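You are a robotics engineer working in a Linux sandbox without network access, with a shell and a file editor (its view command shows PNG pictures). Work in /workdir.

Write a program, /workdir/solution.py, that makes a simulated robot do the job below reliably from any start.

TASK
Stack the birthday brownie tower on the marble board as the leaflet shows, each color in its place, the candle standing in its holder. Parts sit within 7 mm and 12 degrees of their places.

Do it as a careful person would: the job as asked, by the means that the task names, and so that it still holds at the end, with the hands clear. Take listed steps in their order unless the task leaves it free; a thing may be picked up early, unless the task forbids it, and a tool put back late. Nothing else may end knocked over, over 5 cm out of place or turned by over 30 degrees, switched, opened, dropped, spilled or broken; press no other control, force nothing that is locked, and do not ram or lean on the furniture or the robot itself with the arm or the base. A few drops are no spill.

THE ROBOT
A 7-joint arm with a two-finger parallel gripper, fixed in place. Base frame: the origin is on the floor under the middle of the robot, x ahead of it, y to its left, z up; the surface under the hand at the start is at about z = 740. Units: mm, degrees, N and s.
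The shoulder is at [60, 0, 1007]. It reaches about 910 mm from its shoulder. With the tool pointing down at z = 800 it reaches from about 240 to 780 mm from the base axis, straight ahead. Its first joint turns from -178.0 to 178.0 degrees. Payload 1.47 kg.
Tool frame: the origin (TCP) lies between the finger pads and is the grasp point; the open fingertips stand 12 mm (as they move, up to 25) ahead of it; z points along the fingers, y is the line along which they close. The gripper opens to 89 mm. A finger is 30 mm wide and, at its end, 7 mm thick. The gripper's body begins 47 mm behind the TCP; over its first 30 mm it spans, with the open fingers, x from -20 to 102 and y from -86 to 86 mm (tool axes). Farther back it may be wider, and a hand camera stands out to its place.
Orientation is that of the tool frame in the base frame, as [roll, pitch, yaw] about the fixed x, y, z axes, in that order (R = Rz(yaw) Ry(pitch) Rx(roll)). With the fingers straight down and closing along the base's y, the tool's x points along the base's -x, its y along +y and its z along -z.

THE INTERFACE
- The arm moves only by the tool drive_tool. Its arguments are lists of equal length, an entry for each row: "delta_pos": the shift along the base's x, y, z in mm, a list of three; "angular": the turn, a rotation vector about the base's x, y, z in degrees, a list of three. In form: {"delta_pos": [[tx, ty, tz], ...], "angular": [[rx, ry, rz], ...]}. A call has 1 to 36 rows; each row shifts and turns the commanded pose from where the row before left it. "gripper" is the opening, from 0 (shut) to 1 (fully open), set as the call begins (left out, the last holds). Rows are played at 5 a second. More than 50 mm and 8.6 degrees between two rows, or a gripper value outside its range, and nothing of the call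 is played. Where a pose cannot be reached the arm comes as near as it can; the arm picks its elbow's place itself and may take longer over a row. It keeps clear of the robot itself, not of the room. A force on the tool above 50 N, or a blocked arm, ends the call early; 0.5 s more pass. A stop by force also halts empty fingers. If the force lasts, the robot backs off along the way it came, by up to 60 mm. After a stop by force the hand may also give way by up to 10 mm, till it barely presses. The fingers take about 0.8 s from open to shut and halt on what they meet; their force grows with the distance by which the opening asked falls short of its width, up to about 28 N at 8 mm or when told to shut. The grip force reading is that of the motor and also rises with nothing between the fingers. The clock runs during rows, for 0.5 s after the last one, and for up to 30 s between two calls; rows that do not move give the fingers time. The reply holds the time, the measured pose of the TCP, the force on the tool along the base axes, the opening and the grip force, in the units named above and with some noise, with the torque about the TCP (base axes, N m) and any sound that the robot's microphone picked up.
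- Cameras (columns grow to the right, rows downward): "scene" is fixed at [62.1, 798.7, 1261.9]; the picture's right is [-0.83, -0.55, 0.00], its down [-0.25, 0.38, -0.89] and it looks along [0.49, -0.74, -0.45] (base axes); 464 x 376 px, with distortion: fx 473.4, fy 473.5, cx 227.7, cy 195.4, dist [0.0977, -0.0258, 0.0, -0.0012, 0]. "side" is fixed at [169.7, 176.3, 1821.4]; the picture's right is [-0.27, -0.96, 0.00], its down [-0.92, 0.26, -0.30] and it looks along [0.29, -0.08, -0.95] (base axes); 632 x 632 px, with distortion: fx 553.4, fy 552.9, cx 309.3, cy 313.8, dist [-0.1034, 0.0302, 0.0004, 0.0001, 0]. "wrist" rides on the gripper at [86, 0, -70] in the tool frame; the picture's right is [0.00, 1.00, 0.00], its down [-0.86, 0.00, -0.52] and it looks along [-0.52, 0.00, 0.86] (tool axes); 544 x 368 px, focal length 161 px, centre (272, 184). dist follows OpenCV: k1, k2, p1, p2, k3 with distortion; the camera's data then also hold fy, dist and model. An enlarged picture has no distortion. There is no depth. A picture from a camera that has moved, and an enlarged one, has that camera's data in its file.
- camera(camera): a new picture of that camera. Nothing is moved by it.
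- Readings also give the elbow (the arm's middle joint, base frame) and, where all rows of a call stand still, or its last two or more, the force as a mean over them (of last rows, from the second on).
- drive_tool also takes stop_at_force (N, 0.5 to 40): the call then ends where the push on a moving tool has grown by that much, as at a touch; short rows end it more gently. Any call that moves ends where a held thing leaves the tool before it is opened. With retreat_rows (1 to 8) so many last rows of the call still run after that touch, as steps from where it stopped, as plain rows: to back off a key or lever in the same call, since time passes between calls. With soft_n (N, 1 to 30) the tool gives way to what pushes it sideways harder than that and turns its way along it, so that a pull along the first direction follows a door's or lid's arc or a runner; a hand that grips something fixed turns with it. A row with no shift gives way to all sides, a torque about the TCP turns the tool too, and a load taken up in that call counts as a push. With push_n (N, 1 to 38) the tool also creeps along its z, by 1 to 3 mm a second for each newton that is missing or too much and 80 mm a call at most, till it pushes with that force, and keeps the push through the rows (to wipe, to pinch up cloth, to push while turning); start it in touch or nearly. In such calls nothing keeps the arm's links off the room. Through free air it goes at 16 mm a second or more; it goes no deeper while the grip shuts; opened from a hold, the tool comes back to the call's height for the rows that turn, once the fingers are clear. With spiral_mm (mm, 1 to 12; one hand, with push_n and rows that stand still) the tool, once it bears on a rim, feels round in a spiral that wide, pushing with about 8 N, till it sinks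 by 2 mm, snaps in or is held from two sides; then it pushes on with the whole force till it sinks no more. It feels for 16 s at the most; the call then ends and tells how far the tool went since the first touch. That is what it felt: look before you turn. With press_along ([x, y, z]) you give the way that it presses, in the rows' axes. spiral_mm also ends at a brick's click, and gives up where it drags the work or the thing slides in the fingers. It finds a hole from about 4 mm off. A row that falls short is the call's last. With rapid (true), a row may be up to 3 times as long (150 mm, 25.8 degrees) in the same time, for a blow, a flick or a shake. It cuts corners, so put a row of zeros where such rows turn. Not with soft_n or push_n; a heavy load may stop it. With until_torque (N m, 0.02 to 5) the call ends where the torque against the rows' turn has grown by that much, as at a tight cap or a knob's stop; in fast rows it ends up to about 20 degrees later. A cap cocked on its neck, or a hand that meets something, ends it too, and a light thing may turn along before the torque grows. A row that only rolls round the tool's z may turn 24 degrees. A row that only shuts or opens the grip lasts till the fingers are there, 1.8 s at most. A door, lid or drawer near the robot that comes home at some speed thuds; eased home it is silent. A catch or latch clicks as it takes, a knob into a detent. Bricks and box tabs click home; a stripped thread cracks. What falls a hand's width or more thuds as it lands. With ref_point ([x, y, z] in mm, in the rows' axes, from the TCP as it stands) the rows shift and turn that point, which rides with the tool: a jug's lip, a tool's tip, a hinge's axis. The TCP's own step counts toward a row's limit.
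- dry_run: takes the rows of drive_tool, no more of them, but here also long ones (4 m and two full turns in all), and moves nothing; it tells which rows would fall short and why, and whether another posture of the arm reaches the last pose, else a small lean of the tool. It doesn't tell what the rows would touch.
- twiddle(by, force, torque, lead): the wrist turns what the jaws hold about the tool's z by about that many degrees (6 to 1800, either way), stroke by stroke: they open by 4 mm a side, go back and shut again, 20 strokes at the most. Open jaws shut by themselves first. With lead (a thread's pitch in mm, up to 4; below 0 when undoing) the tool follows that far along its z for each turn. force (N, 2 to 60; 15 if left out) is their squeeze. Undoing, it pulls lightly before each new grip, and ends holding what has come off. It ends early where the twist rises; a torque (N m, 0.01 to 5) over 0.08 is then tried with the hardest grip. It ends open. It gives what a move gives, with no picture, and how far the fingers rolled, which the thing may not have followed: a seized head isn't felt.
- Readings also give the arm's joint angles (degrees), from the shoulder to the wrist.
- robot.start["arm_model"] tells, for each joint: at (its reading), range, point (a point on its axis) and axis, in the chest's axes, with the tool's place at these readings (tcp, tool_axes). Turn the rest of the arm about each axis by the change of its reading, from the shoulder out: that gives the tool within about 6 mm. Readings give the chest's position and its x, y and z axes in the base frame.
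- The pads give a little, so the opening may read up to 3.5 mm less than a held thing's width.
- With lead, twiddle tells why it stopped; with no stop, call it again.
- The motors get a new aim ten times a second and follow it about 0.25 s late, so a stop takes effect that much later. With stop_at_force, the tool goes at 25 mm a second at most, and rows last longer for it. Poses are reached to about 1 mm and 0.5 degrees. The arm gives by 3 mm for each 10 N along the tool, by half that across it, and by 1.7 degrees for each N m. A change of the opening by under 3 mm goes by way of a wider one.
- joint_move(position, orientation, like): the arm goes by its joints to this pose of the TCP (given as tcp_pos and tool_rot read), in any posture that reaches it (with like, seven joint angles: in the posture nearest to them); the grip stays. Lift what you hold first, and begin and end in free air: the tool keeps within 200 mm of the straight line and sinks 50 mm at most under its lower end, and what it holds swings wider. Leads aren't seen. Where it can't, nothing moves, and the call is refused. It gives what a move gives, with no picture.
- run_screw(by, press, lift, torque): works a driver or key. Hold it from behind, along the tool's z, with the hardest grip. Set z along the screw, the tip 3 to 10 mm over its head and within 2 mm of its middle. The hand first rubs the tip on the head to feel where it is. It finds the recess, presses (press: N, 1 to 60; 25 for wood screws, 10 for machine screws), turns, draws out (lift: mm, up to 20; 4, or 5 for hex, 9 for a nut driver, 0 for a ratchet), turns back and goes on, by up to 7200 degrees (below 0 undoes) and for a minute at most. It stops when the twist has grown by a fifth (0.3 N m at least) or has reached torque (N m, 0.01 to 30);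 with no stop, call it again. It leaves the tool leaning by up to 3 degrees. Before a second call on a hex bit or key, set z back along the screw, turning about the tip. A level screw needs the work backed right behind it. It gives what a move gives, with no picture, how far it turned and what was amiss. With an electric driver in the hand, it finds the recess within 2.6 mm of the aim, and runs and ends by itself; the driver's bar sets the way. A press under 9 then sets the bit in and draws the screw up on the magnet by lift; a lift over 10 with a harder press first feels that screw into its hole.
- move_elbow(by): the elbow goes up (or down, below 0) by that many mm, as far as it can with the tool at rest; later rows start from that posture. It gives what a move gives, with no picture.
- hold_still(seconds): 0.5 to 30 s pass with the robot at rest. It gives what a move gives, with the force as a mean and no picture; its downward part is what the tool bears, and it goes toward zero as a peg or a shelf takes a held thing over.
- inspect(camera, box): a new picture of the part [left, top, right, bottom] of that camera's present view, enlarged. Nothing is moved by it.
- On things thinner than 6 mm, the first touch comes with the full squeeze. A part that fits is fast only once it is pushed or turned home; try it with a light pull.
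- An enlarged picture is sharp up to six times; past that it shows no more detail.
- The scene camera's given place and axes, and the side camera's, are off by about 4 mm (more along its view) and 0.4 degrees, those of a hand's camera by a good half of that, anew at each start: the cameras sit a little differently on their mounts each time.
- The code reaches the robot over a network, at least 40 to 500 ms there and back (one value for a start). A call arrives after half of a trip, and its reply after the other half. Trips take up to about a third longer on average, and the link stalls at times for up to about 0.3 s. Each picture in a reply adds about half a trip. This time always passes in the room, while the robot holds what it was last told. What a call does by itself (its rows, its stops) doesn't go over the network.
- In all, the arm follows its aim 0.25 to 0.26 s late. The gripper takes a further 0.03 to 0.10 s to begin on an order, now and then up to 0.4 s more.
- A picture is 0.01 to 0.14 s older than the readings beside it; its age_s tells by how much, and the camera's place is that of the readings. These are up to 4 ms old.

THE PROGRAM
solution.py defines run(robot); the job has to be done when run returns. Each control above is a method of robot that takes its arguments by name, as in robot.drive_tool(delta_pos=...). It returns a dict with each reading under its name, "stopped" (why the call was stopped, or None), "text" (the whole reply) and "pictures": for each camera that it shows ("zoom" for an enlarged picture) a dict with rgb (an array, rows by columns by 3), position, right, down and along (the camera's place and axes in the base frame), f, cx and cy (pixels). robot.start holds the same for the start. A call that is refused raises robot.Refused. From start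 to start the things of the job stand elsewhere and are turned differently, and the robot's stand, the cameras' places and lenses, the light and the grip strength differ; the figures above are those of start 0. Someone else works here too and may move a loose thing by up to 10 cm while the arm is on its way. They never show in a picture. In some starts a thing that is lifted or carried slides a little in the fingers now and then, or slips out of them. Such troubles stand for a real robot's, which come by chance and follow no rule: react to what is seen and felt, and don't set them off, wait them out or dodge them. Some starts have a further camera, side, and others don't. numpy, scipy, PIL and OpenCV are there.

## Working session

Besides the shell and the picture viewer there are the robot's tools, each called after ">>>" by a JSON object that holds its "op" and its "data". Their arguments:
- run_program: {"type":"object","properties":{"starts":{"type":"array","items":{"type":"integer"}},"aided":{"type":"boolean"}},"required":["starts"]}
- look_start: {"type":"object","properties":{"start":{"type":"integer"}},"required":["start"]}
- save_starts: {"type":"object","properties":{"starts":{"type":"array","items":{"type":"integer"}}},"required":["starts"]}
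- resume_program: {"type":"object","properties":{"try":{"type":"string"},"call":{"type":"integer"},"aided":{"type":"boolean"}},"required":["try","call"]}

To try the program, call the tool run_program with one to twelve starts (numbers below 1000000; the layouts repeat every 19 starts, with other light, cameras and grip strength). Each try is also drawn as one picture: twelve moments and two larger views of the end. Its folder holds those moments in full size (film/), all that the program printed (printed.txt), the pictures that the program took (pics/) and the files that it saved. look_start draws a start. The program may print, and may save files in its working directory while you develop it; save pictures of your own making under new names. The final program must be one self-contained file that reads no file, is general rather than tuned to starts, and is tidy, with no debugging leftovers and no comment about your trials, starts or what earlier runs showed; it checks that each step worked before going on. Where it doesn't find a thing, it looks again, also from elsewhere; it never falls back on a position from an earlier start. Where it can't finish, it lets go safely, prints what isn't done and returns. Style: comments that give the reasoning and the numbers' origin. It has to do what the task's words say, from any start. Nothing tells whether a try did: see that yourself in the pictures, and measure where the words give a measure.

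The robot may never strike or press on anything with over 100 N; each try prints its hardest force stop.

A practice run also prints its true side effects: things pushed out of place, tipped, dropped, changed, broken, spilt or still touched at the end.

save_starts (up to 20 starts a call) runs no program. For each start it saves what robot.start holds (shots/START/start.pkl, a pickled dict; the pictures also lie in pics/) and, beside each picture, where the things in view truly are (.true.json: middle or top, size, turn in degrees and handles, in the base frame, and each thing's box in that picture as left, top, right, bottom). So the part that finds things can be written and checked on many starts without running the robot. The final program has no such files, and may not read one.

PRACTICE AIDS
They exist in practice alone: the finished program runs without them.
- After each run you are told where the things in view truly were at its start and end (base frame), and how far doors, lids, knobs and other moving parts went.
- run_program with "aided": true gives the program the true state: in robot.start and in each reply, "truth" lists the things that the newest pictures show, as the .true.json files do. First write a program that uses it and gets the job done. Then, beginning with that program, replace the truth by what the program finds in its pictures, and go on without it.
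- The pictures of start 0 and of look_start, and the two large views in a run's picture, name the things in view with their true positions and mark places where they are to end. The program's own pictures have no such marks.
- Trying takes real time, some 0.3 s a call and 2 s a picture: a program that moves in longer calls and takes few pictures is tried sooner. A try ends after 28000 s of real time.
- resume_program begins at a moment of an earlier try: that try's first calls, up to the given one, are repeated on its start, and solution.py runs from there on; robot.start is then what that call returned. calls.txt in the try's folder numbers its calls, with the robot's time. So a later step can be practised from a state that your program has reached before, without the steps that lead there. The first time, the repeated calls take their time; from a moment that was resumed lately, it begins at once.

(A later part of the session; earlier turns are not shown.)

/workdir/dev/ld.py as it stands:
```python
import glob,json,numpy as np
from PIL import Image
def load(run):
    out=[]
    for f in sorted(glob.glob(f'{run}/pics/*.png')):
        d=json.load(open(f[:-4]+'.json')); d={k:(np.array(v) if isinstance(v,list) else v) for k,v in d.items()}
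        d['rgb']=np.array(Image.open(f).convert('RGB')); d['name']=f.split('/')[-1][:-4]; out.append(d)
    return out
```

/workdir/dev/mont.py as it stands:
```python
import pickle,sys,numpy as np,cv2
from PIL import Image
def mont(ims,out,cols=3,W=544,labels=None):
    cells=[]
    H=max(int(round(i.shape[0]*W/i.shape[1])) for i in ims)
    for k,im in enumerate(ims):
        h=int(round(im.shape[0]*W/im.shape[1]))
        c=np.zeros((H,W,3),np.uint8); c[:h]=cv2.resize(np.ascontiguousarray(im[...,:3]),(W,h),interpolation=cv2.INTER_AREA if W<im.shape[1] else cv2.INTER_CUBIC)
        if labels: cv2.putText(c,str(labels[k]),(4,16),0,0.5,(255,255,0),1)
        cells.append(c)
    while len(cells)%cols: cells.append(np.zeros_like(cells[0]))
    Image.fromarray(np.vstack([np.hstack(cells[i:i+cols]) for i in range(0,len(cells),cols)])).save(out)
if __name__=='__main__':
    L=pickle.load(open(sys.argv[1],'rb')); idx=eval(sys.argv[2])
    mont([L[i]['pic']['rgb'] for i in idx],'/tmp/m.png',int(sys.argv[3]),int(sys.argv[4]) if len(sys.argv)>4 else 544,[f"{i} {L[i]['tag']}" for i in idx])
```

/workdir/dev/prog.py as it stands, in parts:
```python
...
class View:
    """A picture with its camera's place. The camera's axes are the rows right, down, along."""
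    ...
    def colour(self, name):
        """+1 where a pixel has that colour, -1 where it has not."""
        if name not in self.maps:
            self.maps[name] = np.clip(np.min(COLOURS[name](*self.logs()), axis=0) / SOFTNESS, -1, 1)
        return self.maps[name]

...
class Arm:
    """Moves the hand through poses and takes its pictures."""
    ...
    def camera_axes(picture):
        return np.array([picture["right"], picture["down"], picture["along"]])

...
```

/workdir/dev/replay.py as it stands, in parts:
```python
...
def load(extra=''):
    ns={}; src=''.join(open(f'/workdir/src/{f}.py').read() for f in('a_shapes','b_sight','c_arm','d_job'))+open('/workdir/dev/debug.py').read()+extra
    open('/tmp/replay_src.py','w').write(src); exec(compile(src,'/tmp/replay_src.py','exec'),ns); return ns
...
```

```bash
cd /workdir; head -90 runs/009_start14/trace.txt | cut -c1-170
```

```text
[1 t=4] locate_board
[3 t=6]    fit find_board board [575.5, -6.5, 749.0] yaw -2.9 lean 0.0 m 1.00 s 0.95 d [1.5, -0.5, 0.0] err [-2.5, -0.5, 0.0] 0.1 tilt 0
[4 t=6]    fit locate_board board [575.5, -6.5, 749.0] yaw -2.9 lean 0.0 m 1.00 s 0.95 d [-0.0, -0.0, 0.0] err [-2.5, -0.5, 0.0] 0.1 tilt 0
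[4 t=6] calibrate
[14 t=27]   -> [84.74, 0.04, -67.09] [578.15, -5.67, 749.17] -2.41 {'wrist': array([221.4994 , 204.29756, 178.83513], dtype=float32), 'scene': array([209.96602, 195.42421
[14 t=27] survey
[20 t=40]    fit board_stays board [578.7, -7.1, 749.2] yaw -2.2 lean 0.0 m 0.97 s 0.87 d [0.6, -1.4, 0.0] err [0.7, -1.1, 0.2] 0.8 tilt 0
[20 t=40]    fit find_leaflet leaflet [822.7, 215.0, 868.8] yaw 0.1 lean 30.0 m 0.82 s 0.15 d [10.3, 115.0, 0.0] 
[20 t=40]    fit search stand [653.1, 254.2, 751.2] yaw 95.7 lean 0.0 m 0.57 s 0.83 d [2.1, 25.2, 0.0] 
[20 t=40]    fit search stand [517.5, -302.5, 751.2] yaw 107.9 lean 0.0 m 0.51 s 0.71 d [7.5, -30.5, 0.0] 
[20 t=40]    fit search stand [866.6, -65.9, 751.2] yaw 79.8 lean 0.0 m 0.62 s 0.79 d [26.6, 11.1, 0.0] 
[20 t=40]    fit search stand [555.3, 430.1, 751.2] yaw 97.1 lean 0.0 m 0.51 s 0.53 d [0.3, -2.9, 0.0] 
[20 t=40]    fit search stand [608.8, -344.0, 751.2] yaw 104.6 lean 0.0 m 0.48 s 0.61 d [5.8, -18.0, 0.0] 
[20 t=40]    fit search stand [866.7, -66.4, 751.2] yaw 79.8 lean 0.0 m 0.62 s 0.79 d [8.7, 34.6, 0.0] 
[20 t=40]    fit search stand [653.0, 254.5, 751.2] yaw 96.0 lean 0.0 m 0.56 s 0.83 d [-1.0, -4.5, 0.0] 
[20 t=40]    fit search fudge [563.5, -187.5, 763.0] yaw 22.6 lean 0.0 m 0.88 s 0.96 d [-0.5, -2.5, 6.9] err [2.5, -2.5, 5.0] 3.6 tilt 0
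[20 t=40]    fit search blondie [653.1, 229.4, 758.5] yaw 5.5 lean 0.0 m 0.87 s 1.00 d [2.1, 0.4, 2.3] err [-2.9, 0.4, 0.5] 3.5 tilt 0
[20 t=40]    fit search blondie [512.1, -277.2, 760.9] yaw 13.6 lean 0.0 m 0.87 s 0.83 d [2.1, -5.2, 4.7] err [4.1, -1.2, 2.9] -0.4 tilt 0
[20 t=40]    fit search blondie [553.8, 438.8, 754.6] yaw 9.9 lean 0.0 m 0.94 s 0.64 d [-1.2, 5.8, -1.6] err [-4.2, -0.2, -3.4] 1.9 tilt 0
[20 t=40]    fit search blondie [604.1, -324.9, 760.3] yaw 18.1 lean 0.0 m 0.92 s 0.66 d [1.1, 1.1, 4.1] err [3.1, 0.1, 2.3] 2.1 tilt 0
[20 t=40]    fit search fudge [583.5, -256.9, 763.2] yaw 18.0 lean 0.0 m 0.91 s 0.82 d [-1.5, 0.1, 7.0] err [2.5, -1.9, 5.2] 5.0 tilt 0
[20 t=40]    fit search fudge [572.2, 292.8, 763.8] yaw 8.3 lean 0.0 m 0.90 s 0.74 d [2.2, 6.8, 7.6] err [-0.8, -1.2, 5.8] 3.3 tilt 0
[20 t=40]    fit search fudge [644.8, 300.6, 766.2] yaw 8.5 lean 0.0 m 0.88 s 0.71 d [-0.2, 5.6, 10.1] err [-4.2, -1.4, 8.2] -2.5 tilt 0
[20 t=40]    fit search fudge [640.6, 374.6, 756.7] yaw 7.9 lean 0.0 m 0.92 s 0.58 d [1.6, -4.4, 0.5] err [-0.4, -0.4, -1.3] -0.1 tilt 0
[20 t=40]    fit search fudge [563.9, 366.1, 758.0] yaw 14.5 lean 0.0 m 0.91 s 0.61 d [2.9, -3.9, 1.8] err [-1.1, -0.9, 0.0] 5.5 tilt 0
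[20 t=40]    fit search red [490.3, -208.3, 759.2] yaw 16.7 lean 0.0 m 0.86 s 0.95 d [1.3, 0.7, 3.0] err [2.3, -2.3, 1.2] -0.3 tilt 0
[20 t=40]    fit search fudge [531.4, -346.3, 765.3] yaw 12.5 lean 0.0 m 0.90 s 0.64 d [0.4, 9.7, 9.2] err [3.4, -0.3, 7.3] -3.5 tilt 0
[20 t=40]    fit search red [551.6, -418.8, 757.1] yaw 12.6 lean 0.0 m 0.91 s 0.64 d [2.6, 3.2, 0.9] err [3.6, -2.8, -0.9] -3.4 tilt 0
[20 t=40]    fit search iced [578.3, 220.3, 755.0] yaw 2.8 lean 0.0 m 0.84 s 0.88 d [-0.7, 0.3, -1.2] err [-1.7, -1.7, -3.0] -3.2 tilt 0
[20 t=40]    fit search iced [577.9, 220.9, 754.2] yaw 1.0 lean 0.0 m 0.87 s 0.74 d [-1.1, -29.1, -2.0] err [-2.1, -1.1, -3.8] -5.0 tilt 0
[20 t=40]    fit search holder [871.7, -42.2, 759.6] yaw 0.0 lean 0.0 m 0.86 s 0.49 d [4.7, 1.8, -2.6] err [-0.3, 2.8, -2.4] 11.0 tilt 0
[20 t=40]    fit search candle [864.7, -95.0, 765.0] yaw 0.0 lean 0.0 m 0.23 s 0.58 d [0.7, 0.0, -11.2] 
[20 t=40] fill 0
[20 t=40] fetch fudge 14.0
[23 t=48]    fit refit fudge [546.3, -207.7, 763.0] yaw 20.0 lean 0.0 m 0.98 s 0.76 d [-17.3, -20.2, 0.0] err [3.3, 1.3, 5.0] 2.0 tilt 0
[23 t=48] !! fetch the fudge is no longer where it was
[23 t=48] !! fill the fudge is no longer where it was
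[23 t=48] recover
[25 t=52] survey
[31 t=63]    fit board_stays board [578.9, -7.4, 749.2] yaw -2.3 lean 0.0 m 0.98 s 0.95 d [0.7, -1.8, 0.0] err [0.9, -1.4, 0.2] 0.7 tilt 0
[31 t=63]    fit find_leaflet leaflet [821.7, 213.5, 868.8] yaw 0.9 lean 30.0 m 0.82 s 0.15 d [9.3, 113.5, 0.0] 
[31 t=63]    fit refit blondie [653.3, 229.1, 758.5] yaw 5.7 lean 0.0 m 0.86 s 0.97 d [0.2, -0.2, 0.0] err [-2.7, 0.1, 0.5] 3.7 tilt 0
[31 t=63]    fit refit blondie [511.4, -277.4, 760.9] yaw 15.3 lean 0.0 m 0.91 s 0.84 d [-0.6, -0.3, 0.0] err [3.4, -1.4, 2.9] 1.3 tilt 0
[31 t=63]    fit refit blondie [554.6, 438.4, 754.6] yaw 9.7 lean 0.0 m 0.94 s 0.63 d [0.9, -0.3, 0.0] err [-3.4, -0.6, -3.4] 1.7 tilt 0
[31 t=63]    fit refit blondie [604.0, -325.5, 760.3] yaw 17.7 lean 0.0 m 0.92 s 0.65 d [-0.1, -0.6, 0.0] err [3.0, -0.5, 2.3] 1.7 tilt 0
[31 t=63]    fit refit fudge [582.7, -256.7, 763.2] yaw 15.7 lean 0.0 m 0.84 s 0.85 d [-0.7, 0.2, 0.0] err [1.7, -1.7, 5.2] 2.7 tilt 0
[31 t=63]    fit refit fudge [572.2, 291.8, 763.8] yaw 8.0 lean 0.0 m 0.91 s 0.71 d [-0.0, -1.0, 0.0] err [-0.8, -2.2, 5.8] 3.0 tilt 0
[31 t=63]    fit refit fudge [645.4, 299.8, 766.2] yaw 7.2 lean 0.0 m 0.88 s 0.67 d [0.6, -0.8, 0.0] err [-3.6, -2.2, 8.2] -3.8 tilt 0
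[31 t=63]    fit refit fudge [640.8, 374.6, 756.7] yaw 9.2 lean 0.0 m 0.90 s 0.58 d [0.2, -0.0, 0.0] err [-0.2, -0.4, -1.3] 1.2 tilt 0
[31 t=63]    fit refit fudge [564.3, 366.3, 758.0] yaw 14.6 lean 0.0 m 0.91 s 0.60 d [0.4, 0.2, 0.0] err [-0.7, -0.7, 0.0] 5.6 tilt 0
[31 t=63]    fit refit red [490.1, -208.4, 759.2] yaw 16.1 lean 0.0 m 0.88 s 0.89 d [-0.2, -0.2, 0.0] err [2.1, -2.4, 1.2] -0.9 tilt 0
[31 t=63]    fit refit fudge [531.5, -347.2, 765.3] yaw 13.8 lean 0.0 m 0.90 s 0.59 d [0.2, -0.9, 0.0] err [3.5, -1.2, 7.3] -2.2 tilt 0
[31 t=63]    fit refit red [551.5, -419.2, 757.1] yaw 11.8 lean 0.0 m 0.91 s 0.61 d [-0.1, -0.4, 0.0] err [3.5, -3.2, -0.9] -4.2 tilt 0
[31 t=63]    fit refit iced [577.5, 220.0, 754.2] yaw 4.9 lean 0.0 m 0.83 s 0.89 d [-0.4, -0.9, 0.0] err [-2.5, -2.0, -3.8] -1.1 tilt 0
[31 t=63]    fit search stand [866.4, -66.9, 751.2] yaw 79.8 lean 0.0 m 0.62 s 0.79 d [26.4, 10.1, 0.0] 
[31 t=63]    fit search stand [866.7, -67.2, 751.2] yaw 79.4 lean 0.0 m 0.62 s 0.79 d [11.7, 36.8, 0.0] 
[31 t=63]    fit search stand [866.6, -67.1, 751.2] yaw 81.1 lean 0.0 m 0.62 s 0.80 d [50.6, -8.1, 0.0] 
[31 t=63]    fit search stand [866.9, -67.1, 751.2] yaw 79.5 lean 0.0 m 0.62 s 0.80 d [-3.1, 9.9, 0.0] 
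[31 t=63]    fit search stand [866.9, -66.8, 751.2] yaw 80.2 lean 0.0 m 0.62 s 0.80 d [11.9, -16.8, 0.0] 
[31 t=63]    fit search fudge [543.5, -212.2, 762.3] yaw 23.1 lean 0.0 m 0.87 s 0.98 d [0.5, -0.2, 6.2] err [0.5, -3.2, 4.3] 5.1 tilt 0
[31 t=63]    fit search holder [871.8, -42.5, 760.0] yaw 0.0 lean 0.0 m 0.87 s 0.51 d [4.8, 1.5, -2.2] err [-0.2, 2.5, -2.0] 11.0 tilt 0
[31 t=63]    fit search candle [864.0, -95.3, 766.1] yaw 0.0 lean 0.0 m 0.21 s 0.62 d [-0.0, -0.3, -10.0] 
[31 t=63] fill 0
[31 t=63] fetch fudge 14.0
[34 t=70]    fit refit fudge [545.0, -208.5, 762.3] yaw 17.9 lean 0.0 m 0.94 s 0.97 d [1.5, 3.7, 0.0] err [2.0, 0.5, 4.3] -0.1 tilt 0
[38 t=78] !! fetch the fingers closed to 36 mm on the fudge
[38 t=78] !! fill the fingers closed to 36 mm on the fudge
[38 t=78] recover
[40 t=81] survey
[46 t=92]    fit board_stays board [579.0, -7.0, 749.2] yaw -2.4 lean 0.0 m 0.97 s 0.94 d [0.9, -1.4, 0.0] err [1.0, -1.0, 0.2] 0.6 tilt 0
[46 t=92]    fit find_leaflet leaflet [822.3, 215.3, 868.8] yaw 0.2 lean 30.0 m 0.82 s 0.15 d [9.9, 115.3, 0.0] 
[46 t=92]    fit refit blondie [653.3, 229.4, 758.5] yaw 6.3 lean 0.0 m 0.86 s 0.97 d [0.2, 0.0, 0.0] err [-2.7, 0.4, 0.5] 4.3 tilt 0
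[46 t=92]    fit refit blondie [512.1, -277.3, 760.9] yaw 14.7 lean 0.0 m 0.90 s 0.82 d [0.0, -0.1, 0.0] err [4.1, -1.3, 2.9] 0.7 tilt 0
[46 t=92]    fit refit blondie [554.1, 438.8, 754.6] yaw 9.8 lean 0.0 m 0.93 s 0.63 d [0.4, 0.0, 0.0] err [-3.9, -0.2, -3.4] 1.8 tilt 0
[46 t=92]    fit refit blondie [604.4, -325.2, 760.3] yaw 17.9 lean 0.0 m 0.92 s 0.65 d [0.3, -0.3, 0.0] err [3.4, -0.2, 2.3] 1.9 tilt 0
[46 t=92]    fit refit fudge [584.0, -256.2, 763.2] yaw 15.9 lean 0.0 m 0.88 s 0.81 d [0.5, 0.7, 0.0] err [3.0, -1.2, 5.2] 2.9 tilt 0
[46 t=92]    fit refit fudge [571.9, 292.4, 763.8] yaw 9.1 lean 0.0 m 0.90 s 0.69 d [-0.3, -0.4, 0.0] err [-1.1, -1.6, 5.8] 4.1 tilt 0
[46 t=92]    fit refit fudge [645.1, 300.6, 766.2] yaw 10.8 lean 0.0 m 0.88 s 0.64 d [0.2, 0.0, 0.0] err [-3.9, -1.4, 8.2] -0.2 tilt 0
[46 t=92]    fit refit fudge [641.2, 375.3, 756.7] yaw 10.3 lean 0.0 m 0.89 s 0.58 d [0.5, 0.7, 0.0] err [0.2, 0.3, -1.3] 2.3 tilt 0
[46 t=92]    fit refit fudge [563.7, 366.8, 758.0] yaw 12.8 lean 0.0 m 0.92 s 0.59 d [-0.2, 0.7, 0.0] err [-1.3, -0.2, 0.0] 3.8 tilt 0
[46 t=92]    fit refit red [490.6, -208.5, 759.2] yaw 16.0 lean 0.0 m 0.87 s 0.89 d [0.3, -0.2, 0.0] err [2.6, -2.5, 1.2] -1.0 tilt 0
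[46 t=92]    fit refit fudge [531.3, -347.6, 765.3] yaw 14.0 lean 0.0 m 0.90 s 0.59 d [-0.1, -1.3, 0.0] err [3.3, -1.6, 7.3] -2.0 tilt 0
[46 t=92]    fit refit red [551.9, -419.1, 757.1] yaw 13.3 lean 0.0 m 0.92 s 0.61 d [0.3, -0.3, 0.0] err [3.9, -3.1, -0.9] -2.7 tilt 0
[46 t=92]    fit refit iced [578.2, 220.2, 754.2] yaw 3.0 lean 0.0 m 0.83 s 0.89 d [0.3, -0.6, 0.0] err [-1.8, -1.8, -3.8] -3.0 tilt 0
[46 t=92]    fit search stand [866.7, -66.2, 751.2] yaw 80.0 lean 0.0 m 0.62 s 0.79 d [26.7, 10.8, 0.0] 
[46 t=92]    fit search stand [866.7, -66.7, 751.2] yaw 78.7 lean 0.0 m 0.62 s 0.79 d [8.7, 34.3, 0.0] 
[46 t=92]    fit search stand [867.0, -66.1, 751.2] yaw 79.3 lean 0.0 m 0.62 s 0.79 d [-3.0, 4.9, 0.0] 
[46 t=92]    fit search stand [866.9, -66.3, 751.2] yaw 79.7 lean 0.0 m 0.62 s 0.80 d [47.9, -13.3, 0.0] 
[46 t=92]    fit search fudge [544.4, -213.0, 761.3] yaw 25.0 lean 0.0 m 0.87 s 0.97 d [-1.6, -1.0, 5.2] err [1.4, -3.0, 3.3] 7.0 tilt 0
[46 t=92]    fit search holder [872.5, -42.1, 759.4] yaw 0.0 lean 0.0 m 0.87 s 0.49 d [-3.5, -1.1, -2.7] err [0.5, 2.9, -2.6] 11.0 tilt 0
```

```bash
cd /workdir; grep -n -B7 -A1 '!!' runs/009_start0/trace.txt | head -40 | cut -c1-170; python3 - <<'E'
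import pickle
s,rec=pickle.load(open('runs/009_start0/rec.pkl','rb'))
n=0
for name,kw,r in rec:
    if name=='dry_run':
        if r.get('would fall short'):
            n+=1
            if n<4: print(r['text'][:500])
print(n)
E
```

```text
36-[20 t=36]    fit search candle [806.3, -202.9, 734.7] yaw 0.0 lean 0.0 m 0.26 s 0.09 d [17.3, 6.1, -41.7] 
37-[20 t=36] fill 0
38-[20 t=36] fetch fudge 14.0
39-[23 t=45]    fit refit fudge [616.4, -201.0, 764.2] yaw 17.2 lean 0.0 m 0.97 s 0.94 d [-0.0, 2.5, 0.0] err [3.4, 1.0, 6.2] 0.2 tilt 0
40-[26 t=51]   -> [613.6, -198.8, 789.5] [613.5, -198.7, 789.2, 17.17, 0.0] w 42.3 load [2.08, 0.0, 25.29] -0.1
41-[29 t=54]    fit measure_load fudge [582.1, 2.8, 806.9] yaw -179.6 lean 2.2 m 0.97 s 0.86 d [-2.8, -0.0, -4.7] err [1.1, -0.2, 0.9] 0.4 tilt 0
42-[29 t=54]    fit board_stays board [587.0, 2.2, 749.4] yaw 0.9 lean 0.0 m 0.96 s 0.70 d [3.4, -0.2, 0.0] err [3.0, 0.2, 0.4] 1.9 tilt 0
43:[29 t=54] !! fill the board is no longer where it was
44-[29 t=54] recover
--
106-[109 t=157]    fit board_stays board [585.8, 0.8, 749.4] yaw 0.6 lean 0.0 m 0.97 s 0.44 d [2.1, -1.7, 0.0] err [1.8, -1.2, 0.4] 1.6 tilt 0
107-[110 t=159] lower [583.4, 54.87, 792.73, 90.29, 15.1] 11
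108-[111 t=163]   -> [585.2, 54.0, 791.4] [583.4, 54.87, 791.4, 90.29, 15.1] w 42.2 load [-0.87, -0.01, 20.82] 14.88
109-[111 t=163] let_go 48.0
110-[114 t=166]    fit refit blondie [585.3, 59.1, 772.4] yaw 91.2 lean 0.0 m 0.97 s 1.00 d [0.2, 0.5, 0.0] err [0.3, -0.9, 0.4] 1.2 tilt 0
111-[114 t=166] fill 4
112-[114 t=166] fetch blondie 14.0
113:[144 t=166] !! fetch no room or reach to take the blondie
114:[144 t=166] !! fill no room or reach to take the blondie
115-[144 t=166] recover
--
143-[158 t=203]   -> [585.3, 59.9, 804.6] [585.31, 59.72, 804.05, 91.82, 0.0] w 42.1 load [-0.19, 0.0, 32.19] -0.1
144-[160 t=205] lower [583.37, 59.7, 804.6, 90.29, -0.1] 11
145-[161 t=207]   -> [583.2, 59.9, 804.5] [583.37, 59.7, 804.5, 90.29, -0.1] w 42.1 load [-0.19, 0.0, 32.19] -0.1
146-[161 t=207] let_go 48.0
147-[164 t=210]    fit refit blondie [583.2, 59.7, 772.4] yaw 91.4 lean 0.0 m 0.96 s 0.99 d [0.1, 0.0, 0.0] err [0.2, -0.3, 0.4] 0.4 tilt 0
148-[164 t=210] fill 4
149-[164 t=210] fetch blondie 14.0
150:[194 t=210] !! fetch no room or reach to take the blondie
151:[194 t=210] !! fill no room or reach to take the blondie
152-[194 t=210] recover
--
180-[208 t=248]   -> [584.5, 59.5, 806.1] [584.5, 59.5, 805.9, 92.05, 0.0] w 41.9 load [0.16, 0.0, 33.7] 0.2
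181-[210 t=250] lower [583.37, 59.18, 806.1, 90.29, 0.2] 11
182-[211 t=252]   -> [582.9, 59.5, 806.0] [583.37, 59.18, 806.0, 90.29, 0.2] w 41.9 load [0.16, 0.0, 33.7] 0.2
183-[211 t=252] let_go 48.0
184-[214 t=255]    fit refit blondie [583.1, 59.9, 772.4] yaw 91.7 lean 0.0 m 0.95 s 0.99 d [0.3, 0.1, 0.0] err [0.1, -0.1, 0.4] 0.7 tilt 0
185-[214 t=255] fill 4
186-[214 t=255] fetch blondie 14.0
187:[244 t=255] !! fetch no room or reach to take the blondieTraceback (most recent call last):
  File "<stdin>", line 2, in <module>
FileNotFoundError: [Errno 2] No such file or directory: 'runs/009_start0/rec.pkl'
```

```bash
cd /workdir; ls -la runs/009_start0 runs/009_start14 | cut -c20-; ls runs/009_start0/pics | head -12; ls runs/009_start0/pics | wc -l; sed -n '112,118p' runs/009_start0/calls.txt | cut -c1-300; tail -3 runs/009_start0/printed.txt | cut -c1-200
```

```text
 agent    4096 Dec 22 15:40 .
 agent    4096 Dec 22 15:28 ..
 agent   12705 Jan  1  1970 calls.txt
 agent    4096 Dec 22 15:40 film
 agent 1433293 Jan  1  1970 film.png
 agent    4096 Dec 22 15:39 pics
 agent    1095 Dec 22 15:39 printed.txt
 agent   62445 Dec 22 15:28 solution.py
 agent   50704 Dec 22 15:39 trace.txt



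 agent    4096 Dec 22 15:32 .
 agent    4096 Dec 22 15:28 ..
 agent    2569 Jan  1  1970 calls.txt
 agent    4096 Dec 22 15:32 film
 agent 1325665 Jan  1  1970 film.png
 agent    4096 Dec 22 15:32 pics
 agent    1224 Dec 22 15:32 printed.txt
 agent   62445 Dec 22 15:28 solution.py
 agent   41473 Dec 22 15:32 trace.txt
000_scene.json
000_scene.png
000_side.json
000_side.png
000_wrist.json
000_wrist.png
004_wrist.json
004_wrist.png
005_zoom.json
005_zoom.png
008_zoom.json
008_zoom.png
150
112 163.8 s drive_tool
113 165.6 s drive_tool
114 165.9 s inspect
115 166.4 s dry_run
116 166.7 s dry_run
117 167.0 s dry_run
118 167.4 s dry_run
Looking again: no room or reach to take the blondie
Not done: blondie square at (0, -1) of layer 1; fudge square at (1, 1) of layer 1; fudge square at (1, -1) of layer 1; fudge square at (-1, 1) of layer 1; fudge square at (-1, -1) of layer 1; fudge sq
calls 623 t 532 cpu 24
```

```bash
cd /workdir; ls runs/009_start14/pics/*.png | head -20 | xargs -n1 basename | tr '\n' ' '; cat > dev/cls.py <<'E'
import sys; sys.path.insert(0,'/workdir/dev')
from prog import *
from mont import mont
PAL={'brown':(120,60,0),'yellow':(255,220,0),'red':(255,0,0),'white':(255,255,255),'pink':(255,100,220),'blue':(0,60,255)}
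def classes(v):
    im=np.full(v.rgb.shape,70,np.uint8)
    for k,c in PAL.items(): im[v.colour(k)>0]=c
    return im
E
python3 - <<'E'
import sys; sys.path.insert(0,'/workdir/dev')
from cls import *
from ld import load
P=load('/workdir/runs/009_start14'); W=[p for p in P if 'wrist' in p['name']][2:5]; ims=[]
for p in W:
    v=View(p,p['position'],Arm.camera_axes(p),np.array([221.5,204.3,178.8])); ims+=[p['rgb'][30:260,100:444],classes(v)[30:260,100:444]]
mont(ims,'/tmp/m.png',2,800)
E
```

```text
000_scene.png 000_side.png 000_wrist.png 004_wrist.png 005_zoom.png 008_zoom.png 010_zoom.png 013_zoom.png 015_zoom.png 018_zoom.png 021_wrist.png 023_wrist.png 026_wrist.png 030_zoom.png 035_wrist.png 037_wrist.png 040_wrist.png 044_zoom.png 054_wrist.png 056_wrist.png 
```

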